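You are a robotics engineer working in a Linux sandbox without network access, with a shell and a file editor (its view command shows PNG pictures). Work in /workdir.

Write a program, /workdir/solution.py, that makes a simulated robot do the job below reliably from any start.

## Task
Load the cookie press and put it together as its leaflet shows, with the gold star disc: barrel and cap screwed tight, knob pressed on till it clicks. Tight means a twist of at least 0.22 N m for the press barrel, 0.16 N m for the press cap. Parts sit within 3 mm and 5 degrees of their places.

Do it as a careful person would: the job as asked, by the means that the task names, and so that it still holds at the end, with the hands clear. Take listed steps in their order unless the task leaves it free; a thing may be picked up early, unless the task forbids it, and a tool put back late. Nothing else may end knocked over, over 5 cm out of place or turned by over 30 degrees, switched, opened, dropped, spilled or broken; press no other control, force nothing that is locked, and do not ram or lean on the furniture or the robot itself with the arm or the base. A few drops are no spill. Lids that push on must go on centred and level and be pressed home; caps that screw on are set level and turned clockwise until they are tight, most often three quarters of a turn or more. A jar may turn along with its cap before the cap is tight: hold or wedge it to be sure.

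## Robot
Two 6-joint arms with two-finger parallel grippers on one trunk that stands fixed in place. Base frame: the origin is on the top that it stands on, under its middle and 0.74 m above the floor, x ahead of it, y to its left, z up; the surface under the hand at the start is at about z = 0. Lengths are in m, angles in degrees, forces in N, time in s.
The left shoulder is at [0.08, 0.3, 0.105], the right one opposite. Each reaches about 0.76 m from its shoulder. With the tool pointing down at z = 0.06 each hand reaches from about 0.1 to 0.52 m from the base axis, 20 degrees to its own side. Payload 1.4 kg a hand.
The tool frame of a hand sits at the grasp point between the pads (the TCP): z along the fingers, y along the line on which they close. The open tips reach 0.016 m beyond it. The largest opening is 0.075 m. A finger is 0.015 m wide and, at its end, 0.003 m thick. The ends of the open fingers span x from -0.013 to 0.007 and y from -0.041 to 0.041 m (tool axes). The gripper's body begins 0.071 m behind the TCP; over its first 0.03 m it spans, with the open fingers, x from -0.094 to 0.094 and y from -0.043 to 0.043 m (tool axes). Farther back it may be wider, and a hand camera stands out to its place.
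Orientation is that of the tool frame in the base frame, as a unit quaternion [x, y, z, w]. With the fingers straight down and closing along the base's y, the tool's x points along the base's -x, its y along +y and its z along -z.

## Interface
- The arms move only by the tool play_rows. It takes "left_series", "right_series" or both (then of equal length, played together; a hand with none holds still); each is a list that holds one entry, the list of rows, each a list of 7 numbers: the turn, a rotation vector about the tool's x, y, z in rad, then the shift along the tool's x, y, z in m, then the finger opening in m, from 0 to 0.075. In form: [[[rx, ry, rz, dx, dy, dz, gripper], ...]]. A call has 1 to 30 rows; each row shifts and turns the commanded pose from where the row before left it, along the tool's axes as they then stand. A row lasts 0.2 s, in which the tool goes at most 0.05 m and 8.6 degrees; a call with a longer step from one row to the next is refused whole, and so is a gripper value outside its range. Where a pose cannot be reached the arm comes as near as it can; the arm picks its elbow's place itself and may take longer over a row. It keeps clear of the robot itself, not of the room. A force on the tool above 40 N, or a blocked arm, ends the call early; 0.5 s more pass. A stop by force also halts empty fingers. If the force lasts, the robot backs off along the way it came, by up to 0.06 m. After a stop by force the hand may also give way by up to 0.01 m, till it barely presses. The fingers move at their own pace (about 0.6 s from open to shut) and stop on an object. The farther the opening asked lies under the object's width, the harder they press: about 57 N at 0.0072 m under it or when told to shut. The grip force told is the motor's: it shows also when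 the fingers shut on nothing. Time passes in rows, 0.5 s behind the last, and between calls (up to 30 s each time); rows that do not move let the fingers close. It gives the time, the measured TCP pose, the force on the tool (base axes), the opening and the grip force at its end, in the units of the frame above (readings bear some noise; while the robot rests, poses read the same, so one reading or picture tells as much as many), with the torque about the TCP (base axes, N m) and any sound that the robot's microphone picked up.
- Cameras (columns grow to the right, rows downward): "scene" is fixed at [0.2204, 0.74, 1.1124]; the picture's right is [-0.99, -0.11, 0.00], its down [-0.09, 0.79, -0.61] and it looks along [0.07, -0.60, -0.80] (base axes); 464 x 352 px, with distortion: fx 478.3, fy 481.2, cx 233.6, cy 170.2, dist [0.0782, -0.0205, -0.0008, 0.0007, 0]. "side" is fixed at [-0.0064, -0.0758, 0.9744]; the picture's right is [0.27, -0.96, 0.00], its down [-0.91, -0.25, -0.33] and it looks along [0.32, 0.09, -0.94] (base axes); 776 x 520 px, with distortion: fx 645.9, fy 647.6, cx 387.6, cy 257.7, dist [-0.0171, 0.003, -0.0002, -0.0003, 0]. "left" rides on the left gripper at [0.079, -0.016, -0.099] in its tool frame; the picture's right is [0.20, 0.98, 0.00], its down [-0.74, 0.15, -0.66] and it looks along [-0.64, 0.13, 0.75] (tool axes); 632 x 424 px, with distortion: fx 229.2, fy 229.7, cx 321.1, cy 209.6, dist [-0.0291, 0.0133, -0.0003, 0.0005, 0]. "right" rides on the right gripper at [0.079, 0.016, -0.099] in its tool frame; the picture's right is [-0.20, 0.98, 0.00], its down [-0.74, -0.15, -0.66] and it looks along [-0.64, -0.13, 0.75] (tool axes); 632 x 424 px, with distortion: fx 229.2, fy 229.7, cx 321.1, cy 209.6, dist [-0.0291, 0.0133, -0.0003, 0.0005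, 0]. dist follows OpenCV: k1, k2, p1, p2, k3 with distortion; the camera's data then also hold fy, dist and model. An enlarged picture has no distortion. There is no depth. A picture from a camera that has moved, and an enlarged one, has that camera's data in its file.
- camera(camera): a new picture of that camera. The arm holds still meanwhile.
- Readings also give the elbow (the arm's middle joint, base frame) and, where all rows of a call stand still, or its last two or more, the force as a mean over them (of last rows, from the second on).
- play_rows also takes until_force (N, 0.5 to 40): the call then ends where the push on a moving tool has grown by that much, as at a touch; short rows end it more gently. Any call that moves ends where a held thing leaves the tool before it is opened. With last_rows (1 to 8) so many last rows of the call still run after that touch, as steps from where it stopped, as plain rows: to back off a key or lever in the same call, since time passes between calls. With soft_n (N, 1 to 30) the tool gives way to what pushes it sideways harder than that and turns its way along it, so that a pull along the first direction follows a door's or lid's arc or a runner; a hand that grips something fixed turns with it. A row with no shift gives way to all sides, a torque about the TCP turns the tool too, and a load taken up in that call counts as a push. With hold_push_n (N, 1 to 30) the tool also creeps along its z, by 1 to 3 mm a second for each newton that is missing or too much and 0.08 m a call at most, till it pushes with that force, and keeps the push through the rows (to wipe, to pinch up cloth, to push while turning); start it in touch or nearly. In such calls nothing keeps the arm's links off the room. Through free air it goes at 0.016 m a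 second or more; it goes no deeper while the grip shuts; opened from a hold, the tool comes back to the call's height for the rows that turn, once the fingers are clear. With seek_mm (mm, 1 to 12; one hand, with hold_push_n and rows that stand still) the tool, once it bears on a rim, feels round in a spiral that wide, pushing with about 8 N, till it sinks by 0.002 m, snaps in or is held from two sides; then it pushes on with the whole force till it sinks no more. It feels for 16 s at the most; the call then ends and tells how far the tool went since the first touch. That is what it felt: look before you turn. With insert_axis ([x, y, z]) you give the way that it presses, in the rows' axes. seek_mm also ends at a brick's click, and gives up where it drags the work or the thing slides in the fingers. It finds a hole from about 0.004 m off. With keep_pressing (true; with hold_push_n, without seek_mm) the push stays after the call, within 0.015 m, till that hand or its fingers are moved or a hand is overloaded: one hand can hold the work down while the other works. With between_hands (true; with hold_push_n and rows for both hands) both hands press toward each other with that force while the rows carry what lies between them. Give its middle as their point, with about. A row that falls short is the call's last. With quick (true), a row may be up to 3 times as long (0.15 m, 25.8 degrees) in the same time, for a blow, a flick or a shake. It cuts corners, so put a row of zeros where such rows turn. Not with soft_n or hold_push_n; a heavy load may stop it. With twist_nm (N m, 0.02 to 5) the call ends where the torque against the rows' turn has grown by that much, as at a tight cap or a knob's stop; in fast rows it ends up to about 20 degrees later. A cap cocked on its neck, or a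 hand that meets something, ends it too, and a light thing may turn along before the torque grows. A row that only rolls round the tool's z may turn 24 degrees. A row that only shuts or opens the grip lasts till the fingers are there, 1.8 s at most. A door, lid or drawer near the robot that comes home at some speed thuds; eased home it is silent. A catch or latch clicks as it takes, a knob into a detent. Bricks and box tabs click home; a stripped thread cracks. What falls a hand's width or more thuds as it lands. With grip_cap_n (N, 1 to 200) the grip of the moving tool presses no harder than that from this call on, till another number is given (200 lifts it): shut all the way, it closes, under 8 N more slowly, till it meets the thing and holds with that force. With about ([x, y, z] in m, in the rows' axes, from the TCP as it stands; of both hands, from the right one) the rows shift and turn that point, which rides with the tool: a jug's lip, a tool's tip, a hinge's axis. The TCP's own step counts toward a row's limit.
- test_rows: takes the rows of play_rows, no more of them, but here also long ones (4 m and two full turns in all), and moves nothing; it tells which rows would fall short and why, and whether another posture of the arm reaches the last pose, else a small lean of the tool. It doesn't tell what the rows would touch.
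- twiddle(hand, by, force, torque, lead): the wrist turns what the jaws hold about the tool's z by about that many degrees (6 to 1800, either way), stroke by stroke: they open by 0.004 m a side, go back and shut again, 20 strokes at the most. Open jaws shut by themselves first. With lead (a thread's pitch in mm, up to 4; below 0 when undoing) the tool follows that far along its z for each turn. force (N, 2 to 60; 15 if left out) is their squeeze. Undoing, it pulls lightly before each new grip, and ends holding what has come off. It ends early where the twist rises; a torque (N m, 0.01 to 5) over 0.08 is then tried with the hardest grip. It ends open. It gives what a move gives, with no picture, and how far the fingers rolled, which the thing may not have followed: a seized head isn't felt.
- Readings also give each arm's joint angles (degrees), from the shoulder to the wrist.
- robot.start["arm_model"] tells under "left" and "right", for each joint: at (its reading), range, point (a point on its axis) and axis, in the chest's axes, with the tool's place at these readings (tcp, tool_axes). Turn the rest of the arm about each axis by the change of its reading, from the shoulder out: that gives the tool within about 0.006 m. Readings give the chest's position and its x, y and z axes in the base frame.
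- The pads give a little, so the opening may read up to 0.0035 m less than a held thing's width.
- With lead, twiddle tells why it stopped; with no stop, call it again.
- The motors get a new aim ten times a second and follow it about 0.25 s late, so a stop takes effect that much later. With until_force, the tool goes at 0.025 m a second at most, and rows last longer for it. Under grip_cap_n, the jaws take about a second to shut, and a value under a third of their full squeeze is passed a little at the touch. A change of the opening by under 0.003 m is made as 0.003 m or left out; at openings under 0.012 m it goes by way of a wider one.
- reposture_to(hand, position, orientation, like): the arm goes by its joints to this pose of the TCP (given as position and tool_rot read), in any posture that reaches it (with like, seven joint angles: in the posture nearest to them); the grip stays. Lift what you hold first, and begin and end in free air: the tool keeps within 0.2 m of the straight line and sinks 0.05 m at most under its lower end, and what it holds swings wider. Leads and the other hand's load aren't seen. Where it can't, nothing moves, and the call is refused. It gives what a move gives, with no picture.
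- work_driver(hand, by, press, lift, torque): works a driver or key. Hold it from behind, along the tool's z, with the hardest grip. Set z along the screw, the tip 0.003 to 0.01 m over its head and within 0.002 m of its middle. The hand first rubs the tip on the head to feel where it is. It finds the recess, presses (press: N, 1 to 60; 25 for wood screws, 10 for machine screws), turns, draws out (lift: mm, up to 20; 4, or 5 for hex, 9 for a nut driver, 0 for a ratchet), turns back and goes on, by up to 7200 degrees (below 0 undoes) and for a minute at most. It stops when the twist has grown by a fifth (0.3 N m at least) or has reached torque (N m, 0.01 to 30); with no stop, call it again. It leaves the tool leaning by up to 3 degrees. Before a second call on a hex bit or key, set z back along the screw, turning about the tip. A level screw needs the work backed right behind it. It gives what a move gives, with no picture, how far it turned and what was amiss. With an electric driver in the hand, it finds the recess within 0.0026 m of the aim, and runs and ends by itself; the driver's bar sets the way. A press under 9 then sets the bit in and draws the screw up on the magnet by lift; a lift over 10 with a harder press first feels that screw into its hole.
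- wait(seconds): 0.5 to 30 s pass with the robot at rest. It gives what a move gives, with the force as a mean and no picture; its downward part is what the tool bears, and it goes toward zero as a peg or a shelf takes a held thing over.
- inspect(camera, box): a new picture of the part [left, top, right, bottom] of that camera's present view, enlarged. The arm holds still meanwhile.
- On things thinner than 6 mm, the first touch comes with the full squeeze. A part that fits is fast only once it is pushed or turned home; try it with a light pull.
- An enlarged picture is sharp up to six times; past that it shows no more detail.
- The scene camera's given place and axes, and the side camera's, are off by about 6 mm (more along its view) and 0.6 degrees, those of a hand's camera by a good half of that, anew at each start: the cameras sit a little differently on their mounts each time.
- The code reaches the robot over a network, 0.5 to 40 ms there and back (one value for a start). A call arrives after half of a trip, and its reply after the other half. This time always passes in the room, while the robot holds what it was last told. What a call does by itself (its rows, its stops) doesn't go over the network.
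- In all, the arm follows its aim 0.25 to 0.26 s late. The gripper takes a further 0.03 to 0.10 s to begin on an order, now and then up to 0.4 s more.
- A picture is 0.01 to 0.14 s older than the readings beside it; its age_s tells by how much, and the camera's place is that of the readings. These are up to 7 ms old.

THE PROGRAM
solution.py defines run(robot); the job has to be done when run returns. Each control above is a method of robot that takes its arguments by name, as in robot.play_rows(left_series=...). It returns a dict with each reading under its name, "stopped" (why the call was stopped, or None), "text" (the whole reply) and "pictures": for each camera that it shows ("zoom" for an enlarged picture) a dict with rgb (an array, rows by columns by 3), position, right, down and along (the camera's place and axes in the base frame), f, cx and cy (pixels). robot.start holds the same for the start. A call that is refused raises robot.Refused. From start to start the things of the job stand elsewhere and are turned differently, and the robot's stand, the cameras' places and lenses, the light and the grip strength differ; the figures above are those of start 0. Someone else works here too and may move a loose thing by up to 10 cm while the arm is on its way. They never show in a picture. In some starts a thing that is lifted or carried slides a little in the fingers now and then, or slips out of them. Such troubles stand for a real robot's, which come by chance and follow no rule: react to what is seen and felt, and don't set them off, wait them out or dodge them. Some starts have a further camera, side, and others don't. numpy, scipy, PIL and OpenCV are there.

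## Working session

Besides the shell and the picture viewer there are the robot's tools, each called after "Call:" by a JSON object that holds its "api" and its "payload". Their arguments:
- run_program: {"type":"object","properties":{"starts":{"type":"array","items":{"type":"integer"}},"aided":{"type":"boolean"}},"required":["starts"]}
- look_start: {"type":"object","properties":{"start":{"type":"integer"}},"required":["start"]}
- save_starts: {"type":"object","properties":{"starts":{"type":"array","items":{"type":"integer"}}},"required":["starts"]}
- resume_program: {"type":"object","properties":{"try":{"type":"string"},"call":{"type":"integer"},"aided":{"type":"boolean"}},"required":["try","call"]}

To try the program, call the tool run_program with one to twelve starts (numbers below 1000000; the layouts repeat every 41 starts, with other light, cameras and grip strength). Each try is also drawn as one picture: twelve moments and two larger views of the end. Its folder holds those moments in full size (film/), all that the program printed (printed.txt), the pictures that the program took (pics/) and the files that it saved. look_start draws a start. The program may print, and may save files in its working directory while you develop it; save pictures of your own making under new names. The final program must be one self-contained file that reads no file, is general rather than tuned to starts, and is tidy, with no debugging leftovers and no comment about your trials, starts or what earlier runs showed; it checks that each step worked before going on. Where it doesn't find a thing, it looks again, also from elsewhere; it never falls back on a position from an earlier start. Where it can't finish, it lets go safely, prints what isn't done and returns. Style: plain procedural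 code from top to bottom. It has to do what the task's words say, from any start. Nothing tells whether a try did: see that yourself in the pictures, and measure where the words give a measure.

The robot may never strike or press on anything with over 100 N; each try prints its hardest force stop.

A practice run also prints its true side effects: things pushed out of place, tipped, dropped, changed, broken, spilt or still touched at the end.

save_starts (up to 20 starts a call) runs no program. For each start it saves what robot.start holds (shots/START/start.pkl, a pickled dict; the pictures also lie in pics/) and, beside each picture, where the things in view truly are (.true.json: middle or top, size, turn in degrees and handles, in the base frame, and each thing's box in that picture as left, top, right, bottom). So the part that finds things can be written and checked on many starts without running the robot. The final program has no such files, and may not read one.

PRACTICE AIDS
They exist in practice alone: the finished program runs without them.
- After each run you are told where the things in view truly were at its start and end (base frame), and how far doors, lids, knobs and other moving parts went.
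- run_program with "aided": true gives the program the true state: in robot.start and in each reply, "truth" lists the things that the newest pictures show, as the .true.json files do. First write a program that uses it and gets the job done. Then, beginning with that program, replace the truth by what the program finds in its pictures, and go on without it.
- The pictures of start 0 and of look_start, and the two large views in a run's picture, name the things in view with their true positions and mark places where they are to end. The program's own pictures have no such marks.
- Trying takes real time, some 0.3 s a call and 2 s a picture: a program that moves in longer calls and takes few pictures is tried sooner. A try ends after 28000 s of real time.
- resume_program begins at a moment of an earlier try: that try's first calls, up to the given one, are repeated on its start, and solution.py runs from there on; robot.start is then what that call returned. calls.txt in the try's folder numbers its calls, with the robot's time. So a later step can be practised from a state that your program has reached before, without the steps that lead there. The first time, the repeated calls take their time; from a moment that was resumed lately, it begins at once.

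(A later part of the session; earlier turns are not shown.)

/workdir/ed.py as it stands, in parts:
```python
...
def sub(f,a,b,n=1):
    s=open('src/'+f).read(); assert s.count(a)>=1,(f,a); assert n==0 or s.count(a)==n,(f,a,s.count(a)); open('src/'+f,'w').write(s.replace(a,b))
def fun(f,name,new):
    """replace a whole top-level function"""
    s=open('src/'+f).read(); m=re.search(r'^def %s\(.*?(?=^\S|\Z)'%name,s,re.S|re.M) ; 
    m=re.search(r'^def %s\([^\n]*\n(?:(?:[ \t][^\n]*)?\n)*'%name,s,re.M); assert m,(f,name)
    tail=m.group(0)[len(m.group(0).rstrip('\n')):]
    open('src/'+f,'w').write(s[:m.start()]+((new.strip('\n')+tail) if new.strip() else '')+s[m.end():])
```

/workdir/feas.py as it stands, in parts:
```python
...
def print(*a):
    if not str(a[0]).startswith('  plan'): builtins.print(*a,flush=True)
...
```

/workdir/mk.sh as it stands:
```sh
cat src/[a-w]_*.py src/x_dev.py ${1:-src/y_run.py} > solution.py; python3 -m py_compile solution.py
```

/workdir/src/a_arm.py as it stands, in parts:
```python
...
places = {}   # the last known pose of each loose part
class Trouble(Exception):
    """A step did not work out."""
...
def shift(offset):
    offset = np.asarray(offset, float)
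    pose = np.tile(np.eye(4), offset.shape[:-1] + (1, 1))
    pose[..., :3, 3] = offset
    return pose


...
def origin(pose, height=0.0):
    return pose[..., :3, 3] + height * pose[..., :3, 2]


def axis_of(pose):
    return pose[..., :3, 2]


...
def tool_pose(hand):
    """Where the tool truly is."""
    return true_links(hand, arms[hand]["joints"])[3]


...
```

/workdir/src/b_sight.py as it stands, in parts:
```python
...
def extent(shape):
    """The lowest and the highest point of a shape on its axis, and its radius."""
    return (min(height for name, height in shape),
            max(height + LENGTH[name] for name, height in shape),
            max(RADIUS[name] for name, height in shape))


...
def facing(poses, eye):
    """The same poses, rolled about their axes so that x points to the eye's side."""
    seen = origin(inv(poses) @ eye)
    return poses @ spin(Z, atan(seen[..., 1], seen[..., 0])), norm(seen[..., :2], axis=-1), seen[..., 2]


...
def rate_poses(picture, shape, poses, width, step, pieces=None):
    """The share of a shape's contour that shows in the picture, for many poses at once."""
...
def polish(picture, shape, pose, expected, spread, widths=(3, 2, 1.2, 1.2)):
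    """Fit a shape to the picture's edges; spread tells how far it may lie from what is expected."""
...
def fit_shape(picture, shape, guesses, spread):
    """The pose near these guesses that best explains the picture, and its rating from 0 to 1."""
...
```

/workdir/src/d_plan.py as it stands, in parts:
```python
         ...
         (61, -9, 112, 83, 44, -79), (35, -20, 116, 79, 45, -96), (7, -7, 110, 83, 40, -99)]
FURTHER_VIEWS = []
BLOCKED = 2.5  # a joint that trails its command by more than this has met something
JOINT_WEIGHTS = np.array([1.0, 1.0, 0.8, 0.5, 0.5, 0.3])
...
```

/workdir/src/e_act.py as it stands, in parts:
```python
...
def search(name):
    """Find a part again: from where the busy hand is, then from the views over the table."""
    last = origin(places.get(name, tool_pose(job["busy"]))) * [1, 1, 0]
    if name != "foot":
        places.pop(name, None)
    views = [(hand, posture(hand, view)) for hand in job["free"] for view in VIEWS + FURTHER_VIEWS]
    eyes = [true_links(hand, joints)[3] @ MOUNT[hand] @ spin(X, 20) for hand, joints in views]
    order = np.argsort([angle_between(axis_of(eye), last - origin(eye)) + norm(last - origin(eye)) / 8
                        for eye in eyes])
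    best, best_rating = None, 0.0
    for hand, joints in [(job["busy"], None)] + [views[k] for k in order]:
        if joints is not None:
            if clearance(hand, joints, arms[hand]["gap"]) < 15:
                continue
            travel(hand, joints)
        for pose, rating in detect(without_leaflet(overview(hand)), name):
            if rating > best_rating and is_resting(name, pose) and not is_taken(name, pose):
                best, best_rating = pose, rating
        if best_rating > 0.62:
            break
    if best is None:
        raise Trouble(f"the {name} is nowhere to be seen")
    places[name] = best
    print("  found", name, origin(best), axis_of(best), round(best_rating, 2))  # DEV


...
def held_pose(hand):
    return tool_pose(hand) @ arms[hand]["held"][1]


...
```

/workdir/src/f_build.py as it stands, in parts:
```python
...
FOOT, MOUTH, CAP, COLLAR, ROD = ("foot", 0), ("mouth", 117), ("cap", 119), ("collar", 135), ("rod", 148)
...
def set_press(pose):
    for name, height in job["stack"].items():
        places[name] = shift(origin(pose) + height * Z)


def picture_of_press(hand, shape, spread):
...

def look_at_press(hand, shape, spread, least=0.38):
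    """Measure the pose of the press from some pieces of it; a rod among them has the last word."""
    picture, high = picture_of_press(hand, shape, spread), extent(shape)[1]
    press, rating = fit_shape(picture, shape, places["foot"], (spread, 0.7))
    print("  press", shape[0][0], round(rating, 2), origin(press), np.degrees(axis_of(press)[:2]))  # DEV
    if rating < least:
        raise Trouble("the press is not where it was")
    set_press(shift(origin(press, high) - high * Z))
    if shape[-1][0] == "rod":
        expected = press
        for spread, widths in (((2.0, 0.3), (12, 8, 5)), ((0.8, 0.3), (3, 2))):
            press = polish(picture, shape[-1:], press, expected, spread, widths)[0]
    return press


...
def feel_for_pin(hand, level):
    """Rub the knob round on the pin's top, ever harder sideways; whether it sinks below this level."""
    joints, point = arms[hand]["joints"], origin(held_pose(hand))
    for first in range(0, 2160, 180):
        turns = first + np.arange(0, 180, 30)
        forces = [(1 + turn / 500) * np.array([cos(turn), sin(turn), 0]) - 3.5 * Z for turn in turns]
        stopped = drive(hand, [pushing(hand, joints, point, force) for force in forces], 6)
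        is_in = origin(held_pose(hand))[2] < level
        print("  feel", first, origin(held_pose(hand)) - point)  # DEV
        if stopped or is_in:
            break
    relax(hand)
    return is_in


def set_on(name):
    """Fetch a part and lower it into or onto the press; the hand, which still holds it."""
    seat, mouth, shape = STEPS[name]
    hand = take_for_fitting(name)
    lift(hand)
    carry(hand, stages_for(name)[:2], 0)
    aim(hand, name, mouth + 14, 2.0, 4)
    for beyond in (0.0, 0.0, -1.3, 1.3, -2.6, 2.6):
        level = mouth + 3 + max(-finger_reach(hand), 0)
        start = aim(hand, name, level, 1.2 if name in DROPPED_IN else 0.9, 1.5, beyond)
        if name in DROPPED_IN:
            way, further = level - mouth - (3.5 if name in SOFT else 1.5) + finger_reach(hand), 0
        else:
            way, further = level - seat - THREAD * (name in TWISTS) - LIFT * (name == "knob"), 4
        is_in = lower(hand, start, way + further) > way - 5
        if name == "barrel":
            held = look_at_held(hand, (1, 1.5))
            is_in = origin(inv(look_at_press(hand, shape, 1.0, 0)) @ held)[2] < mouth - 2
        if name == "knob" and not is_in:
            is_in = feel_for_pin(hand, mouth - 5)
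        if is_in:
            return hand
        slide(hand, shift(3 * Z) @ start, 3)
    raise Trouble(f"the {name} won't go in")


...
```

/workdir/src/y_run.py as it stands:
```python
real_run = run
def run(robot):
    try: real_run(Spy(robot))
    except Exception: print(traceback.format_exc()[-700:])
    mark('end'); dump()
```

```bash
cd /workdir && cat > e8.py <<'EOF'
from ed import *
fun('src/f_build.py','look_at_press','''def fit_rod(picture, shape, press):
    """The press's pose as its rod has it, which may stand a little aside or, if held up, too low."""
    press, is_held_up = facing(press, picture["eye"])[0], shape[-1] != ROD
    offsets = np.array([(0, y, z) for y in np.arange(-4, 4.1, 0.25)
                        for z in np.arange(-7 if is_held_up else -1, 1.1, 0.5)])
    poses = press @ shift(offsets)
    ratings = rate_poses(picture, shape, poses, max(picture["focal"] / 300, 1.2), 1.0, shape[-1:])
    best = poses[np.argmax(ratings - ((offsets / [1, 25, 40]) ** 2).sum(axis=1))]
    return polish(picture, shape[-1:], best, best, (0.5, 0.2), (2, 1.2))[0]


def look_at_press(hand, shape, spread, least=0.38):
    """Measure the pose of the press from some pieces of it; a rod among them has the last word."""
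    picture, high = picture_of_press(hand, shape, spread), extent(shape)[1]
    body = tuple(piece for piece in shape if piece[0] != "rod")
    press, rating = fit_shape(picture, body, places["foot"], (spread, 0.7))
    print("  press", shape[0][0], round(rating, 2), origin(press), np.degrees(axis_of(press)[:2]))  # DEV
    if rating < least:
        raise Trouble("the press is not where it was")
    set_press(shift(origin(press, high) - high * Z))
    return press if body == shape else fit_rod(picture, shape, press)
''')
sub('src/f_build.py','is_in = origin(held_pose(hand))[2] < level','is_in = origin(tool_pose(hand))[2] < level')
sub('src/f_build.py','feel_for_pin(hand, mouth - 5)','feel_for_pin(hand, origin(start)[2] - way + 5)')
sub('src/f_build.py','whether it sinks below this level."""','whether the tool sinks to this level."""')
sub('src/d_plan.py','FURTHER_VIEWS = []\n','')
sub('src/e_act.py','VIEWS + FURTHER_VIEWS','VIEWS')
EOF
cat ed.py; python3 e8.py && sh mk.sh && grep -n "def look_at_press" -A12 src/f_build.py
```

```text
import re
def sub(f,a,b,n=1):
    s=open('src/'+f).read(); assert s.count(a)>=1,(f,a); assert n==0 or s.count(a)==n,(f,a,s.count(a)); open('src/'+f,'w').write(s.replace(a,b))
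def fun(f,name,new):
    """replace a whole top-level function"""
    s=open('src/'+f).read(); m=re.search(r'^def %s\(.*?(?=^\S|\Z)'%name,s,re.S|re.M) ; 
    m=re.search(r'^def %s\([^\n]*\n(?:(?:[ \t][^\n]*)?\n)*'%name,s,re.M); assert m,(f,name)
    tail=m.group(0)[len(m.group(0).rstrip('\n')):]
    open('src/'+f,'w').write(s[:m.start()]+((new.strip('\n')+tail) if new.strip() else '')+s[m.end():])Traceback (most recent call last):
  File "/workdir/e8.py", line 2, in <module>
    fun('src/f_build.py','look_at_press','''def fit_rod(picture, shape, press):
    ~~~^^^^^^^^^^^^^^^^^^^^^^^^^^^^^^^^^^^^^^^^^^^^^^^^^^^^^^^^^^^^^^^^^^^^^^^^
        """The press's pose as its rod has it, which may stand a little aside or, if held up, too low."""
        ^^^^^^^^^^^^^^^^^^^^^^^^^^^^^^^^^^^^^^^^^^^^^^^^^^^^^^^^^^^^^^^^^^^^^^^^^^^^^^^^^^^^^^^^^^^^^^^^^
    ...<18 lines>...
        return press if body == shape else fit_rod(picture, shape, press)
        ^^^^^^^^^^^^^^^^^^^^^^^^^^^^^^^^^^^^^^^^^^^^^^^^^^^^^^^^^^^^^^^^^
    ''')
    ^^^^
  File "/workdir/ed.py", line 6, in fun
    s=open('src/'+f).read(); m=re.search(r'^def %s\(.*?(?=^\S|\Z)'%name,s,re.S|re.M) ;
      ~~~~^^^^^^^^^^
FileNotFoundError: [Errno 2] No such file or directory: 'src/src/f_build.py'
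```

```bash
cd /workdir && sed -i "s#'src/#'#" e8.py && python3 e8.py && sh mk.sh && grep -n "def look_at_press" -A12 src/f_build.py && grep -n "feel_for_pin" src/*.py
```

```text
54:def look_at_press(hand, shape, spread, least=0.38):
55-    """Measure the pose of the press from some pieces of it; a rod among them has the last word."""
56-    picture, high = picture_of_press(hand, shape, spread), extent(shape)[1]
57-    body = tuple(piece for piece in shape if piece[0] != "rod")
58-    press, rating = fit_shape(picture, body, places["foot"], (spread, 0.7))
59-    print("  press", shape[0][0], round(rating, 2), origin(press), np.degrees(axis_of(press)[:2]))  # DEV
60-    if rating < least:
61-        raise Trouble("the press is not where it was")
62-    set_press(shift(origin(press, high) - high * Z))
63-    return press if body == shape else fit_rod(picture, shape, press)
64-
65-
66-def aim(hand, name, level, tolerance, spread, beyond=0.0):
src/f_build.py:123:def feel_for_pin(hand, level):
src/f_build.py:157:            is_in = feel_for_pin(hand, origin(start)[2] - way + 5)
```

Call:
{"api": "run_program", "payload": {"starts": [8,9,10,12,13,14]}}

```text
start 8: the program ran to its end; ended at 959 s after 870 calls; force stops 0; side effects: none; picture: runs/042_start8/film.png
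truly, at the start (base frame, m): cookie press foot middle [0.259, -0.031, 0.017], turned -161.0 degrees; gold star disc middle [0.305, 0.13, 0.02], turned -90.0 degrees; brown dough round middle [0.381, 0.198, 0.022], turned -170.0 degrees; cream dough round middle [0.305, 0.21, 0.022], turned -90.0 degrees; pink dough round middle [0.389, 0.296, 0.012], turned 52.0 degrees; press plunger middle [0.411, -0.096, 0.042], turned -179.0 degrees; orange stop collar middle [0.3, -0.28, 0.017], turned -90.0 degrees; press barrel middle [0.379, -0.244, 0.036], turned 65.0 degrees; press cap middle [0.255, -0.198, 0.018], turned 104.0 degrees; plunger knob middle [0.424, -0.336, 0.015], turned 179.0 degrees; press parts board middle [0.305, -0.23, 0.005], turned -90.0 degrees; dough board middle [0.305, 0.17, 0.009], turned -90.0 degrees; black cross disc middle [0.387, 0.13, 0.02], turned -90.0 degrees; silver sun disc middle [0.223, 0.13, 0.02], turned -90.0 degrees; cookie press leaflet middle [0.558, -0.059, 0.133], turned -93.0 degrees
truly, at the end (base frame, m): cookie press foot middle [0.255, -0.009, 0.017], turned 67.0 degrees; gold star disc middle [0.255, -0.009, 0.022], turned 115.0 degrees; brown dough round middle [0.255, -0.01, 0.036], turned 113.0 degrees; cream dough round middle [0.255, -0.01, 0.06], turned -175.0 degrees; pink dough round middle [0.256, -0.01, 0.084], turned -37.0 degrees; press plunger middle [0.255, -0.009, 0.137], turned 171.0 degrees; orange stop collar middle [0.255, -0.01, 0.142], turned -12.0 degrees; press barrel middle [0.255, -0.009, 0.076], turned -9.0 degrees; press cap middle [0.255, -0.009, 0.127], turned -117.0 degrees; plunger knob middle [0.255, -0.009, 0.183], turned -73.0 degrees; press parts board middle [0.305, -0.23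, 0.005], turned -90.0 degrees; dough board middle [0.305, 0.17, 0.009], turned -90.0 degrees; silver sun disc middle [0.223, 0.13, 0.02], turned -90.0 degrees; black cross disc middle [0.387, 0.13, 0.02], turned -90.0 degrees
[167] trouble: the right hand did not get there: it met something
[169] trouble: the right arm can't reach that far
[870] the cookie press is loaded and put together

start 9: the program ran to its end; ended at 933 s after 885 calls; force stops 0; side effects: none; picture: runs/042_start9/film.png
truly, at the start (base frame, m): cookie press foot middle [0.283, -0.007, 0.017], turned 75.0 degrees; gold star disc middle [0.324, 0.13, 0.02], turned -90.0 degrees; brown dough round middle [0.177, 0.152, 0.012], turned -161.0 degrees; cream dough round middle [0.324, 0.21, 0.022], turned -90.0 degrees; pink dough round middle [0.342, 0.298, 0.012], turned 109.0 degrees; press plunger middle [0.226, -0.106, 0.042], turned -79.0 degrees; orange stop collar middle [0.3, -0.28, 0.017], turned -90.0 degrees; press barrel middle [0.169, -0.229, 0.032], turned 124.0 degrees; press cap middle [0.332, -0.204, 0.018], turned 36.0 degrees; plunger knob middle [0.349, -0.339, 0.015], turned 139.0 degrees; press parts board middle [0.305, -0.23, 0.005], turned -90.0 degrees; dough board middle [0.324, 0.17, 0.009], turned -90.0 degrees; black cross disc middle [0.406, 0.13, 0.02], turned -90.0 degrees; silver sun disc middle [0.242, 0.131, 0.02], turned -90.0 degrees; cookie press leaflet middle [0.577, -0.027, 0.133], turned -88.0 degrees
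truly, at the end (base frame, m): cookie press foot middle [0.264, 0.01, 0.017], turned -1.0 degrees; gold star disc middle [0.265, 0.011, 0.022], turned 167.0 degrees; brown dough round middle [0.265, 0.01, 0.036], turned 176.0 degrees; cream dough round middle [0.265, 0.011, 0.06], turned -128.0 degrees; pink dough round middle [0.265, 0.01, 0.084], turned 41.0 degrees; press plunger middle [0.264, 0.01, 0.137], turned -80.0 degrees; orange stop collar middle [0.264, 0.01, 0.142], turned -40.0 degrees; press barrel middle [0.264, 0.01, 0.076], turned 19.0 degrees; press cap middle [0.264, 0.01, 0.127], turned -117.0 degrees; plunger knob middle [0.264, 0.01, 0.183], turned -76.0 degrees; press parts board middle [0.305, -0.23, 0.005], turned -90.0 degrees; dough board middle [0.324, 0.17, 0.009], turned -90.0 degrees; silver sun disc middle [0.242, 0.131, 0.02], turned -90.0 degrees; black cross disc middle [0.406, 0.13, 0.02], turned -90.0 degrees
[885] the cookie press is loaded and put together

start 10: the program ran to its end; ended at 1018 s after 922 calls; force stops 0; side effects: none; picture: runs/042_start10/film.png
truly, at the start (base frame, m): cookie press foot middle [0.327, -0.054, 0.017], turned 180.0 degrees; gold star disc middle [0.357, 0.079, 0.02], turned -93.0 degrees; brown dough round middle [0.482, 0.192, 0.022], turned -109.0 degrees; cream dough round middle [0.378, 0.155, 0.022], turned -66.0 degrees; pink dough round middle [0.313, 0.221, 0.017], turned 119.0 degrees; press plunger middle [0.476, -0.395, 0.042], turned 12.0 degrees; orange stop collar middle [0.358, -0.314, 0.017], turned -23.0 degrees; press barrel middle [0.169, -0.303, 0.026], turned -156.0 degrees; press cap middle [0.35, -0.245, 0.018], turned -90.0 degrees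; plunger knob middle [0.27, -0.165, 0.015], turned 0.0 degrees; press parts board middle [0.355, -0.28, 0.005], turned -90.0 degrees; dough board middle [0.359, 0.119, 0.009], turned -93.0 degrees; black cross disc middle [0.439, 0.075, 0.02], turned -93.0 degrees; silver sun disc middle [0.275, 0.083, 0.02], turned -93.0 degrees; cookie press leaflet middle [0.613, -0.118, 0.133], turned -87.0 degrees
truly, at the end (base frame, m): cookie press foot middle [0.339, -0.052, 0.017], turned 63.0 degrees; gold star disc middle [0.339, -0.051, 0.022], turned 141.0 degrees; brown dough round middle [0.34, -0.052, 0.036], turned -161.0 degrees; cream dough round middle [0.34, -0.052, 0.06], turned -107.0 degrees; pink dough round middle [0.339, -0.052, 0.084], turned -8.0 degrees; press plunger middle [0.339, -0.052, 0.137], turned 52.0 degrees; orange stop collar middle [0.339, -0.052, 0.142], turned 21.0 degrees; press barrel middle [0.339, -0.052, 0.076], turned 40.0 degrees; press cap middle [0.339, -0.052, 0.127], turned 100.0 degrees; plunger knob middle [0.339, -0.052, 0.183], turned -8.0 degrees; press parts board middle [0.355, -0.28, 0.005], turned -90.0 degrees; dough board middle [0.359, 0.119, 0.009], turned -93.0 degrees; silver sun disc middle [0.275, 0.083, 0.02], turned -93.0 degrees; black cross disc middle [0.439, 0.075, 0.02], turned -93.0 degrees
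[552] trouble: the pink dough is nowhere to be seen
[922] the cookie press is loaded and put together

start 12: the program ran to its end; ended at 1068 s after 1019 calls; force stops 0; side effects: none; picture: runs/042_start12/film.png
truly, at the start (base frame, m): cookie press foot middle [0.349, -0.11, 0.017], turned -141.0 degrees; gold star disc middle [0.355, 0.08, 0.02], turned -90.0 degrees; brown dough round middle [0.517, 0.172, 0.012], turned -115.0 degrees; cream dough round middle [0.344, 0.147, 0.022], turned 149.0 degrees; pink dough round middle [0.434, -0.004, 0.012], turned -177.0 degrees; press plunger middle [0.176, -0.207, 0.042], turned -116.0 degrees; orange stop collar middle [0.403, -0.33, 0.017], turned 46.0 degrees; press barrel middle [0.495, -0.289, 0.032], turned 50.0 degrees; press cap middle [0.35, -0.245, 0.018], turned -90.0 degrees; plunger knob middle [0.432, -0.228, 0.025], turned 71.0 degrees; press parts board middle [0.355, -0.28, 0.005], turned -90.0 degrees; dough board middle [0.355, 0.12, 0.009], turned -90.0 degrees; black cross disc middle [0.437, 0.08, 0.02], turned -90.0 degrees; silver sun disc middle [0.273, 0.08, 0.02], turned -90.0 degrees; cookie press leaflet middle [0.627, -0.08, 0.133], turned -90.0 degrees
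truly, at the end (base frame, m): cookie press foot middle [0.335, -0.103, 0.017], turned 165.0 degrees; gold star disc middle [0.334, -0.103, 0.022], turned -171.0 degrees; brown dough round middle [0.335, -0.104, 0.036], turned 173.0 degrees; cream dough round middle [0.335, -0.102, 0.06], turned 73.0 degrees; pink dough round middle [0.336, -0.103, 0.084], turned 128.0 degrees; press plunger middle [0.335, -0.103, 0.137], turned -139.0 degrees; orange stop collar middle [0.334, -0.103, 0.142], turned 88.0 degrees; press barrel middle [0.335, -0.103, 0.076], turned 88.0 degrees; press cap middle [0.335, -0.103, 0.127], turned 61.0 degrees; plunger knob middle [0.335, -0.103, 0.183], turned 61.0 degrees; press parts board middle [0.355, -0.28, 0.005], turned -90.0 degrees; dough board middle [0.355, 0.12, 0.009], turned -90.0 degrees; silver sun disc middle [0.273, 0.08, 0.02], turned -90.0 degrees; black cross disc middle [0.437, 0.08, 0.02], turned -90.0 degrees
[893] trouble: the knob did not click
[1019] the cookie press is loaded and put together

start 13: the program ran to its end; ended at 1008 s after 940 calls; force stops 1, the hardest at 40 N; side effects: none; picture: runs/042_start13/film.png
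truly, at the start (base frame, m): cookie press foot middle [0.375, 0.026, 0.017], turned -94.0 degrees; gold star disc middle [0.344, 0.172, 0.02], turned -84.0 degrees; brown dough round middle [0.322, 0.111, 0.018], turned 84.0 degrees; cream dough round middle [0.36, 0.237, 0.022], turned -143.0 degrees; pink dough round middle [0.458, 0.32, 0.018], turned -95.0 degrees; press plunger middle [0.346, -0.324, 0.042], turned -32.0 degrees; orange stop collar middle [0.324, -0.229, 0.017], turned -174.0 degrees; press barrel middle [0.407, -0.051, 0.026], turned 112.0 degrees; press cap middle [0.334, -0.147, 0.018], turned -88.0 degrees; plunger knob middle [0.17, -0.185, 0.015], turned 17.0 degrees; dough board middle [0.34, 0.212, 0.009], turned -84.0 degrees; black cross disc middle [0.426, 0.181, 0.02], turned -84.0 degrees; press parts board middle [0.341, -0.182, 0.005], turned -88.0 degrees; silver sun disc middle [0.262, 0.164, 0.02], turned -84.0 degrees; cookie press leaflet middle [0.617, -0.011, 0.133], turned -88.0 degrees
truly, at the end (base frame, m): cookie press foot middle [0.387, 0.048, 0.017], turned 37.0 degrees; gold star disc middle [0.387, 0.047, 0.022], turned 67.0 degrees; brown dough round middle [0.387, 0.047, 0.036], turned -54.0 degrees; cream dough round middle [0.388, 0.047, 0.06], turned 176.0 degrees; pink dough round middle [0.388, 0.048, 0.084], turned 162.0 degrees; press plunger middle [0.387, 0.047, 0.137], turned -26.0 degrees; orange stop collar middle [0.387, 0.048, 0.142], turned -129.0 degrees; press barrel middle [0.387, 0.048, 0.076], turned -37.0 degrees; press cap middle [0.387, 0.048, 0.127], turned 104.0 degrees; plunger knob middle [0.387, 0.047, 0.183], turned -23.0 degrees; dough board middle [0.34, 0.212, 0.009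], turned -84.0 degrees; silver sun disc middle [0.262, 0.164, 0.02], turned -84.0 degrees; press parts board middle [0.341, -0.182, 0.005], turned -88.0 degrees; black cross disc middle [0.426, 0.181, 0.02], turned -84.0 degrees; yellow t-shirt middle [0.147, -0.794, 0.026], its own corners (two of the hem, then the upper outer ends) [[0.033, -0.815, 0.002], [0.114, -0.815, 0.001], [0.165, -0.737, 0.004], [0.151, -0.799, 0.027]], the middle of its top edge [0.058, -0.759, 0.004], 23% lying open
[940] the cookie press is loaded and put together

start 14: the program ran to its end; ended at 944 s after 867 calls; force stops 0; side effects: none; picture: runs/042_start14/film.png
truly, at the start (base frame, m): cookie press foot middle [0.255, -0.096, 0.017], turned -105.0 degrees; gold star disc middle [0.305, 0.08, 0.02], turned -90.0 degrees; brown dough round middle [0.342, 0.002, 0.012], turned 55.0 degrees; cream dough round middle [0.305, 0.16, 0.022], turned -90.0 degrees; pink dough round middle [0.252, 0.021, 0.017], turned 179.0 degrees; press plunger middle [0.424, -0.009, 0.042], turned -58.0 degrees; orange stop collar middle [0.319, -0.319, 0.017], turned 79.0 degrees; press barrel middle [0.522, -0.477, 0.026], turned 127.0 degrees; press cap middle [0.329, -0.248, 0.018], turned -94.0 degrees; plunger knob middle [0.393, -0.14, 0.015], turned -26.0 degrees; press parts board middle [0.331, -0.284, 0.005], turned -94.0 degrees; dough board middle [0.305, 0.12, 0.009], turned -90.0 degrees; black cross disc middle [0.387, 0.08, 0.02], turned -90.0 degrees; cookie press leaflet middle [0.577, -0.08, 0.133], turned -90.0 degrees; silver sun disc middle [0.223, 0.08, 0.02], turned -90.0 degrees
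truly, at the end (base frame, m): cookie press foot middle [0.265, -0.082, 0.017], turned 107.0 degrees; gold star disc middle [0.266, -0.082, 0.022], turned 105.0 degrees; brown dough round middle [0.266, -0.082, 0.036], turned 21.0 degrees; cream dough round middle [0.265, -0.082, 0.06], turned -149.0 degrees; pink dough round middle [0.266, -0.082, 0.084], turned 165.0 degrees; press plunger middle [0.265, -0.082, 0.137], turned -108.0 degrees; orange stop collar middle [0.265, -0.082, 0.142], turned 146.0 degrees; press barrel middle [0.265, -0.082, 0.076], turned -31.0 degrees; press cap middle [0.265, -0.082, 0.127], turned 86.0 degrees; plunger knob middle [0.265, -0.082, 0.183], turned 34.0 degrees; press parts board middle [0.331, -0.284, 0.005], turned -94.0 degrees; dough board middle [0.305, 0.12, 0.009], turned -90.0 degrees; silver sun disc middle [0.223, 0.08, 0.02], turned -90.0 degrees; black cross disc middle [0.387, 0.08, 0.02], turned -90.0 degrees
[867] the cookie press is loaded and put together
```

```bash
cd /workdir; echo "--8"; grep -n -B14 -A14 "met something" runs/042_start8/dev.txt | cut -c1-220; echo "--13"; grep -n -B12 -A12 -i "force" runs/042_start13/dev.txt | cut -c1-260
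```

```text
--8
6-  press foot 0.79 [258.12 -31.45  -0.6 ] [-0.11  0.21]
7-  aim 48 [ 1.99 -3.77 -7.  ] 0.63
8-  press foot 0.78 [257.71 -31.42  -0.51] [-0.02  0.18]
9-  aim 48 [ 0.26 -1.01  0.79] 0.1
10-  press foot 0.78 [257.73 -31.43  -0.49] [-0.02  0.19]
11-  aim 40.495892966360486 [ 0.35 -1.11 -6.78] 0.16
12-  press foot 0.78 [257.83 -31.57  -0.38] [0.06 0.13]
13-  aim 40.495892966360486 [ 0.64 -0.37 -0.66] 0.09
14-  lower 1.3 [ 0.05  0.32 -0.39] [ 0.13 -0.32 -0.99  0.   -0.03 -0.02]
15-  height gold disc [258.86 -30.77  -0.34] rest 0.87 0.47 [0. 0.] part 0.87 0.56 [0.5 0. ]
16-  hole 0.22
17-== call 156 gold disc cpu 48
18-  plan barrel ('right', [27.0, 34.0, 88.0, 71.0, 21.0, -32.0], 68, 68) 1.6 0
19-  see barrel 0.58 [-1.94  1.9   2.79] 1.3
20:trouble: the right hand did not get there: it met something
21-trouble: the right arm can't reach that far
22-  plan barrel None inf 0
23-  plan barrel ('right', [24.0, 21.0, 100.0, 54.0, 9.0, -39.0], 90, 92) 7.8 0
24-  see barrel 0.67 [ 1.43 -1.19 -0.79] 0.8
25-  see barrel 0.69 [ 0.53  0.55 -1.1 ] 0.5
26-  lower 12.0 [ 1.66  0.83 -6.61] [-0.33 -0.9  -3.64 -0.08 -0.1  -0.01]
27-  stood barrel 0.68 [ 301.94 -452.91   25.86] [ 0.76  0.65 -0.02]
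28-  plan barrel ('right', [-3.0, 27.0, 101.0, 61.0, 24.0, -37.0], 68, 68) 2.1 0
29-  see barrel 0.61 [ 0.07  1.05 -0.41] 1.1
30-  see barrel 0.59 [-0.63 -1.86 -0.82] 0.4
31-  lower 12.0 [ 3.72 -1.71 -4.68] [ 0.84 -0.2  -2.42  0.02 -0.09  0.11]
32-  stood barrel 0.63 [ 344.47 -403.77    1.22] [ 0.04 -0.    1.  ]
33-  plan barrel ('right', [-20.0, 4.0, 105.0, 57.0, 3.0, 13.0], 17, 92) 3.1 0
34-  see barrel 0.65 [ 4.47  1.15 -2.54] 2.7
--13
188-  press cap 0.63 [388.74  48.89   3.7 ] [-0.03 -0.57]
189-  aim 201.0 [ 1.14 -1.16 -1.98] 0.2
190-  press cap 0.63 [387.68  50.12   4.08] [-0.11 -0.64]
191-  aim 201.0 [-0.85  1.02 -2.48] 0.38
192-  press cap 0.64 [387.39  49.78   4.54] [-0.13 -0.45]
193-  aim 201.0 [ 0.46 -0.91  0.02] 0.24
194-  press cap 0.64 [388.32  50.13   4.1 ] [-0.16 -0.65]
195-  aim 201.0 [ 0.21 -0.69 -0.53] 0.11
196-  lower 18.0 [ 0.68  0.49 -4.58] [ 0.2   0.82 -1.59  0.06 -0.05 -0.07]
197-  feel 0 [-2.94  0.   -8.63]
198-  [921] None | heard: snap
199-  click at 22 [ -0.41  -0.61 -19.81  -0.02  -0.05  -0.06]
200:  [922] stopped in row 10 (left hand): the force on the tool passed its limit at 40 N (the readings are from after the stop); the commanded pose is now the measured one | stops so far: 1, the hardest at 40 N / stopped in row 10 (left hand): the force on th
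201-  lower 19.0 [ -0.13   0.68 -16.49] [ 0.47  0.58 -0.58  0.07 -0.02 -0.05]
202-  height knob [387.97  46.2    2.98] rest 0.55 0.31 [0. 0.] part 0.70 0.11 [0.5 0.5]
203-== call 937 knob cpu 120
204-the cookie press is loaded and put together
205-== call 940 end cpu 120
```

```bash
cd /workdir && echo "--10"; grep -n -B22 -A6 "nowhere" runs/042_start10/dev.txt | cut -c1-220; echo "--12"; grep -n -B40 -A50 "did not click" runs/042_start12/dev.txt | cut -c1-200
```

```text
--10
79-  press mouth 0.72 [343.42 -58.     0.7 ] [ 0.17 -0.18]
80-  aim 132 [  0.02   0.34 -10.68] 0.04
81-  press mouth 0.71 [342.24 -56.92   0.18] [ 0.5  -0.56]
82-  aim 132 [-0.36  0.91 -1.08] 0.32
83-  lower 8.0 [-0.39  0.27 -7.  ] [ 0.07  0.11  0.47 -0.06  0.02 -0.01]
84-  height cream dough [342.24 -57.01   0.77] rest 0.63 0.35 [0. 0.] part 0.73 0.28 [-0.5  0. ]
85-== call 471 cream dough cpu 75
86-  plan pink dough ('left', [-15.0, -4.0, 129.0, 48.0, -10.0, -84.0], 31, 20) 3.0 0
87-  see pink dough 0.77 [-0.7   2.45 -0.63] 0.3
88-  see pink dough 0.72 [ 0.12 -0.2   0.02] 0.2
89-  [483] stopped in row 1 (left hand): the held thing left the tool; the commanded pose is now the measured one | stopped in row 1 (left hand): the held thing left the tool; the commanded pose is now the measured one
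90-  press mouth 0.75 [343.23 -57.66  -0.02] [ 0.26 -0.28]
91-  aim 143 [-0.46  0.03 -8.17] 0.39
92-  press mouth 0.71 [343.54 -58.36   0.62] [ 0.17 -0.13]
93-  aim 143 [ 0.19 -0.59  0.53] 0.23
94-  press mouth 0.71 [343.48 -58.3    0.69] [ 0.19 -0.13]
95-  aim 132 [  0.1   -0.45 -10.36] 0.25
96-  press mouth 0.7 [342.66 -57.49   0.56] [ 0.39 -0.47]
97-  aim 132 [-0.21 -0.12 -0.1 ] 0.13
98-  lower 8.5 [ 0.19  0.42 -9.79] [-0.01 -0.18  0.15 -0.05 -0.07  0.03]
99-  height pink dough [342.68 -57.3    0.57] rest 0.63 0.34 [0. 0.] part 0.43 0.19 [ 1. -1.]
100-  askew pink dough 0.47 [340.19 -51.9  114.29] [-0.17  0.04  0.98] 7.4281365e-05
101:trouble: the pink dough is nowhere to be seen
102-== call 552 pink dough cpu 84
103-  plan plunger ('right', [-14.0, 17.0, 102.0, 30.0, -1.0, 1.0], 31, 58) 2.3 0
104-  see plunger 0.73 [2.86 2.34 0.08] 1.5
105-  see plunger 0.73 [-0.06 -0.22  0.53] 0.0
106-  held plunger 0.81 [31.15 -0.81 56.21] [-0.52  0.   -0.85] was [31.   -0.86 57.88] gap 9.9
107-  press mouth 0.74 [342.85 -55.44   0.52] [0.6  0.39]
--12
159-  see collar 0.86 [ 1.43 -0.22  0.58] 0.3
160-  see collar 0.86 [-0.1  -0.31  0.48] 0.1
161-  held collar 0.8 [ 5.75 -0.31 17.88] [-0.51 -0.   -0.86] was [ 5.86  0.85 17.85] gap 25.1
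162-  press cap 0.75 [ 334.38 -102.79    1.29] [ 0.19 -0.12]
163-  aim 193 [ 0.99 -0.13 -7.74] 0.26
164-  press cap 0.76 [ 334.91 -102.42    1.6 ] [ 0.1  -0.29]
165-  aim 193 [ 0.26 -0.86  0.58] 0.32
166-  press cap 0.76 [ 334.69 -102.37    1.68] [ 0.16 -0.31]
167-  aim 182 [  0.35  -0.75 -10.5 ] 0.31
168-  press cap 0.75 [ 334.51 -102.49    1.34] [ 0.12 -0.15]
169-  aim 182 [-1.09  0.56 -0.92] 0.56
170-  press cap 0.75 [ 333.91 -101.62    1.26] [ 0.09 -0.1 ]
171-  aim 182 [-0.23  0.84 -0.31] 0.16
172-  lower 51.0 [  0.43   1.38 -46.2 ] [ 0.92  0.33 -2.22  0.08 -0.12  0.01]
173-  height collar [ 335.01 -101.94    1.34] rest 0.57 0.32 [0. 0.] part 0.77 0.19 [-0.5  0. ]
174-== call 797 collar cpu 108
175-  plan knob ('right', [11.0, 6.0, 126.0, 12.0, -1.0, -3.0], 38, 20) 3.4 0
176-  press cap 0.59 [ 334.06 -103.9     0.62] [-0.41  1.16]
177-  press cap 0.57 [ 335.32 -104.77    0.88] [-0.41  0.98]
178-  press cap 0.56 [ 333.29 -103.49    0.26] [ 0.58 -0.46]
179-  press cap 0.57 [ 332.79 -103.45    0.52] [ 0.58 -0.58]
180-  plan knob ('right', [11.0, 6.0, 126.0, 12.0, -1.0, -3.0], 38, 20) 3.3 0
181-  see knob 0.74 [ 0.54 -1.29  1.51] 0.4
182-  see knob 0.72 [ 0.81  0.1  -0.01] 0.2
183-  held knob 0.73 [13.1  -0.3  22.96] [-0.61  0.01 -0.8 ] was [12.66  1.2  24.45] gap 36.9
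184-  press cap 0.6 [ 334.29 -104.22    1.6 ] [-0.    0.56]
185-  aim 212.0 [-1.21  3.87 -7.02] 0.87
186-  press cap 0.63 [ 333.44 -103.15    1.51] [-0.    0.55]
187-  aim 212.0 [-0.24  0.61  0.35] 0.15
188-  press cap 0.62 [ 333.44 -103.03    1.44] [0.02 0.52]
189-  aim 201.0 [ -0.11   0.7  -10.8 ] 0.2
190-  press cap 0.66 [ 334.44 -103.96    1.39] [-0.02  0.55]
191-  aim 201.0 [ 0.7  -0.33 -1.2 ] 0.34
192-  lower 18.0 [ 0.67  2.9  -2.51] [ 0.89  0.48 -2.99  0.17 -0.07  0.03]
193-  feel 0 [-1.05  0.31 -0.58]
194-  feel 180 [ 1.02 -1.74 -0.44]
195-  feel 360 [-3.31  3.56 -0.38]
196-  feel 540 [ 2.04 -2.29 -0.61]
197-  feel 720 [-0.03  8.72 -5.2 ]
198-  feel 900 [ 13.16  -7.92 -10.27]
199:trouble: the knob did not click
200-  held knob 0.66 [13.07  0.65 21.36] [-0.62 -0.06 -0.78] was [13.4  -0.14 22.47] gap 36.5
201-  held knob 0.67 [12.37  0.64 22.77] [-0.63 -0.07 -0.77] was [13.07  0.65 21.36] gap 36.5
202-  lower 12.0 [-0.95  1.26 -4.76] [ 2.48  1.57 -8.41  0.05 -0.    0.08]
203-  stood knob 0.77 [ 152.42 -100.27    2.16] [-0.01 -0.01  1.  ]
204-  press cap 0.66 [ 334.09 -102.9     0.6 ] [ 0.3  -0.09]
205-  plan knob ('right', [45.0, -10.0, 139.0, 50.0, -38.0, -88.0], 38, 20) 5.2 0
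206-  press cap 0.69 [ 333.09 -101.63    0.28] [0.33 0.07]
207-  press cap 0.69 [ 333.09 -101.21    0.54] [0.29 0.09]
208-  press cap 0.58 [ 333.23 -102.53   -0.05] [ 0.72 -0.46]
209-  press cap 0.58 [ 332.03 -103.25    0.07] [ 0.65 -0.57]
210-  plan knob ('right', [46.0, -21.0, 147.0, 36.0, -34.0, -61.0], 38, 20) 4.6 0
211-  see knob 0.74 [-1.37 -0.   -0.61] 0.8
212-  see knob 0.7 [-0.21  0.18  0.19] 0.2
213-  press cap 0.61 [ 332.03 -103.34    2.63] [ 0.11 -0.03]
214-  aim 212.0 [ 0.58  2.79 -6.83] 0.23
215-  press cap 0.61 [ 333.3  -100.15    0.64] [ 0.08 -0.35]
216-  aim 212.0 [ 2.66  2.08 -0.78] 0.29
217-  press cap 0.6 [ 333.43 -100.27    0.44] [ 0.06 -0.33]
218-  aim 212.0 [1.64 0.63 0.41] 0.28
219-  press cap 0.6 [ 333.55 -100.11    0.35] [ 0.03 -0.38]
220-  aim 201.0 [  1.7    0.77 -10.68] 0.25
221-  press cap 0.62 [ 334.27 -100.73    0.56] [-0.03 -0.33]
222-  aim 201.0 [ 0.82 -0.35  0.17] 0.06
223-  lower 18.0 [-0.09  1.8  -3.36] [ 0.9   0.31 -2.34  0.09  0.08  0.08]
224-  feel 0 [-0.85  0.92 -0.03]
225-  feel 180 [ 1.26 -1.05 -0.31]
226-  feel 360 [-3.02  3.05 -0.33]
227-  feel 540 [ 1.35 -3.98 -0.14]
228-  feel 720 [-2.6  -1.62 -0.92]
229-  feel 900 [ 1.3  -6.19 -9.14]
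230-  [1001] None | heard: snap
231-  click at 22 [ -0.74  -0.98 -18.63  -0.02   0.08   0.13]
232-  lower 19.0 [ -0.34  -0.33 -15.85] [ 0.88  0.41 -2.57  0.01  0.01  0.04]
233-  height knob [ 333.62 -103.82    1.4 ] rest 0.49 0.29 [0. 0.] part 0.71 0.12 [0.  0.5]
234-== call 1017 knob cpu 126
235-the cookie press is loaded and put together
236-== call 1019 end cpu 126
```

```bash
cd /workdir && for d in runs/04[012]_*; do echo $d; awk '/== call .* collar/{f=1} f' $d/dev.txt | grep -E "lower 1[6-8]|lower 2|feel|click|aim 20" | cut -c1-100 | awk '/aim/{l=$0; next} {if(l)print l; l=""; print}' ; done; cat pics.py
```

```text
runs/040_start11
runs/040_start16
runs/040_start23
runs/040_start3
runs/040_start4
  aim 201.0 [0.11 0.19 2.21] 0.52
  lower 18.0 [ 0.53  0.05 -3.42] [ 0.48  0.95 -1.55  0.05 -0.02 -0.02]
  aim 201.0 [0.87 0.15 0.07] 0.25
  lower 18.0 [ -0.38   0.01 -12.23] [ 0.63  0.89 -1.3   0.06 -0.03 -0.01]
  click at 25 [ -1.32  -0.29 -22.51   0.03  -0.01  -0.07]
runs/040_start7
  aim 201.0 [-0.06 -0.16  0.4 ] 0.03
  lower 18.0 [ 1.51  0.06 -2.52] [ 0.08  2.   -4.07  0.09 -0.09 -0.09]
  aim 201.0 [-0.02 -0.19  0.44] 0.09
  lower 18.0 [ 1.71  1.04 -2.42] [ 0.09  1.48 -3.74  0.03 -0.07 -0.05]
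  aim 201.0 [-0.17 -0.7  -0.24] 0.4
  lower 18.0 [ 1.09  0.7  -2.04] [ 0.23  1.76 -4.11  0.06 -0.08 -0.06]
  aim 201.0 [ 0.37 -0.55 -0.77] 0.25
  lower 18.0 [ 2.27  0.81 -1.83] [ 0.01  1.73 -4.09  0.05 -0.09 -0.05]
  aim 201.0 [-0.69 -0.3  -1.34] 0.26
  lower 18.0 [ 1.5  -0.06 -2.77] [ 0.05  2.07 -4.06  0.08 -0.12 -0.11]
  aim 201.0 [-0.53  0.44  0.28] 0.04
  lower 18.0 [ 2.53  0.75 -1.82] [ 0.02  1.71 -4.1   0.07 -0.09 -0.01]
  aim 201.0 [ 0.22  0.25 -0.46] 0.17
  lower 18.0 [ -0.58  -1.31 -13.42] [ 0.68  1.09 -2.44  0.1   0.05  0.08]
  click at 19 [ -0.61  -0.34 -16.42   0.01   0.07   0.02]
runs/041_start11
  aim 201.0 [-0.32 -0.04  0.53] 0.55
  lower 18.0 [ -0.42  -1.23 -13.01] [ 0.4   1.22 -2.37  0.04 -0.07  0.03]
  click at 22 [ -0.35  -1.01 -19.14  -0.    -0.06   0.02]
runs/041_start44
  aim 201.0 [ 0.39 -0.01  1.25] 0.12
  lower 18.0 [ -0.8   -0.11 -14.04] [ 0.21  0.88 -0.87  0.01 -0.03 -0.06]
  click at 16 [ -0.3    0.13 -14.96  -0.01   0.01   0.  ]
runs/041_start45
  aim 201.0 [ 1.3  -0.41 -0.1 ] 0.16
  lower 18.0 [ 1.31  0.93 -3.44] [ 0.18  0.75 -1.59  0.06 -0.02 -0.06]
  feel 0 [-1.48  0.91 -0.58]
  feel 180 [ 1.65 -2.18 -0.46]
  feel 360 [-2.83  2.35 -0.72]
  feel 540 [ 1.22 -4.49 -9.53]
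  click at 22 [ -0.27  -0.08 -20.38   0.01   0.01   0.  ]
runs/041_start57
  aim 201.0 [0.69 0.02 1.19] 0.16
  lower 18.0 [-0.07  1.5  -3.81] [ 0.86  1.5  -3.95  0.09 -0.01  0.04]
  feel 0 [-1.42 -0.11 -0.04]
  feel 180 [ 0.94 -4.7  -2.02]
  feel 360 [-3.37 -2.27 -4.02]
  click at 22 [ -0.73  -1.31 -17.57  -0.07  -0.    -0.04]
runs/041_start6
  aim 201.0 [-1.16  0.35  0.29] 0.11
  lower 18.0 [  0.66   0.36 -10.99] [ 0.15  0.95 -1.82  0.08 -0.05 -0.07]
trouble: the knob did not click
  aim 201.0 [-0.08  0.02  1.56] 0.12
  lower 18.0 [  0.    -0.71 -13.26] [ 0.04  0.73 -1.01  0.02 -0.03 -0.02]
  click at 19 [ -0.29   0.06 -17.66   0.01  -0.01   0.02]
runs/041_start64
  aim 201.0 [ 0.28 -0.08 -0.11] 0.19
  lower 18.0 [ 0.01  0.97 -1.8 ] [ 1.61  1.3  -5.06  0.13  0.08  0.15]
  feel 0 [-2.03  1.3  -0.01]
  feel 180 [-0.88 -1.   -0.02]
  feel 360 [-4.79  3.86  0.28]
  feel 540 [-0.1  -4.07 -3.83]
  click at 19 [ -0.5   -1.8  -14.64   0.08   0.08   0.13]
runs/042_start10
  aim 201.0 [-0.35  0.67  0.04] 0.19
  lower 18.0 [-0.55 -0.47 -5.17] [ 1.15  1.4  -3.93  0.05  0.07  0.06]
  feel 0 [-3.61 -0.75 -8.37]
  click at 19 [ -0.36  -0.13 -17.23  -0.     0.03  -0.01]
runs/042_start12
  aim 201.0 [ 0.7  -0.33 -1.2 ] 0.34
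  lower 18.0 [ 0.67  2.9  -2.51] [ 0.89  0.48 -2.99  0.17 -0.07  0.03]
  feel 0 [-1.05  0.31 -0.58]
  feel 180 [ 1.02 -1.74 -0.44]
  feel 360 [-3.31  3.56 -0.38]
  feel 540 [ 2.04 -2.29 -0.61]
  feel 720 [-0.03  8.72 -5.2 ]
  feel 900 [ 13.16  -7.92 -10.27]
trouble: the knob did not click
  aim 201.0 [ 0.82 -0.35  0.17] 0.06
  lower 18.0 [-0.09  1.8  -3.36] [ 0.9   0.31 -2.34  0.09  0.08  0.08]
  feel 0 [-0.85  0.92 -0.03]
  feel 180 [ 1.26 -1.05 -0.31]
  feel 360 [-3.02  3.05 -0.33]
  feel 540 [ 1.35 -3.98 -0.14]
  feel 720 [-2.6  -1.62 -0.92]
  feel 900 [ 1.3  -6.19 -9.14]
  click at 22 [ -0.74  -0.98 -18.63  -0.02   0.08   0.13]
runs/042_start13
  aim 201.0 [ 0.21 -0.69 -0.53] 0.11
  lower 18.0 [ 0.68  0.49 -4.58] [ 0.2   0.82 -1.59  0.06 -0.05 -0.07]
  feel 0 [-2.94  0.   -8.63]
  click at 22 [ -0.41  -0.61 -19.81  -0.02  -0.05  -0.06]
runs/042_start14
  aim 201.0 [-0.12 -0.02 -0.17] 0.38
  lower 18.0 [ -1.02   0.13 -13.91] [ 0.55  0.97 -2.14  0.12 -0.06 -0.02]
  click at 25 [ -0.7   -1.06 -21.31   0.01   0.03   0.05]
runs/042_start8
  aim 201.0 [ 0.66 -0.38  0.8 ] 0.51
  lower 18.0 [ -0.32  -0.88 -14.  ] [ 0.33  0.99 -1.85  0.1  -0.08 -0.04]
  click at 22 [ -0.58  -0.5  -19.78   0.01  -0.04  -0.08]
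runs/042_start9
  aim 201.0 [ 0.15 -0.2   0.55] 0.09
  lower 18.0 [ 1.48  0.74 -2.76] [ 0.09  0.85 -2.48  0.07 -0.07 -0.01]
  feel 0 [-1.43  0.84 -0.23]
  feel 180 [ 1.6  -2.01 -0.47]
  feel 360 [-2.11  2.98 -0.27]
  feel 540 [ 1.81 -4.59 -8.87]
  click at 22 [  0.09  -0.55 -20.22   0.1   -0.04   0.02]
# usage: pics.py RUN firstcall lastcall -> my/m.png
import sys
from off import *
r=Run(sys.argv[1]); a,b=int(sys.argv[2]),int(sys.argv[3])
ims=[]
for i,l in enumerate(r.pics):
    if a<=l['call']<=b:
        im=cv2.imread(r.F[i]); im=cv2.resize(im,None,fx=380/max(im.shape[:2]),fy=380/max(im.shape[:2]),interpolation=cv2.INTER_AREA)
        cv2.putText(im,'%d %s'%(l['call'],l['hand']),(4,16),0,0.55,(0,0,255),2); ims.append(im)
n=len(ims); c=min(n,4); W=380
out=np.zeros((((n+c-1)//c)*W,c*W,3),np.uint8)
for k,im in enumerate(ims): out[k//c*W:k//c*W+im.shape[0],k%c*W:k%c*W+im.shape[1]]=im
cv2.imwrite('my/'+(sys.argv[4] if len(sys.argv)>4 else 'm')+'.png',out); print(n)
```

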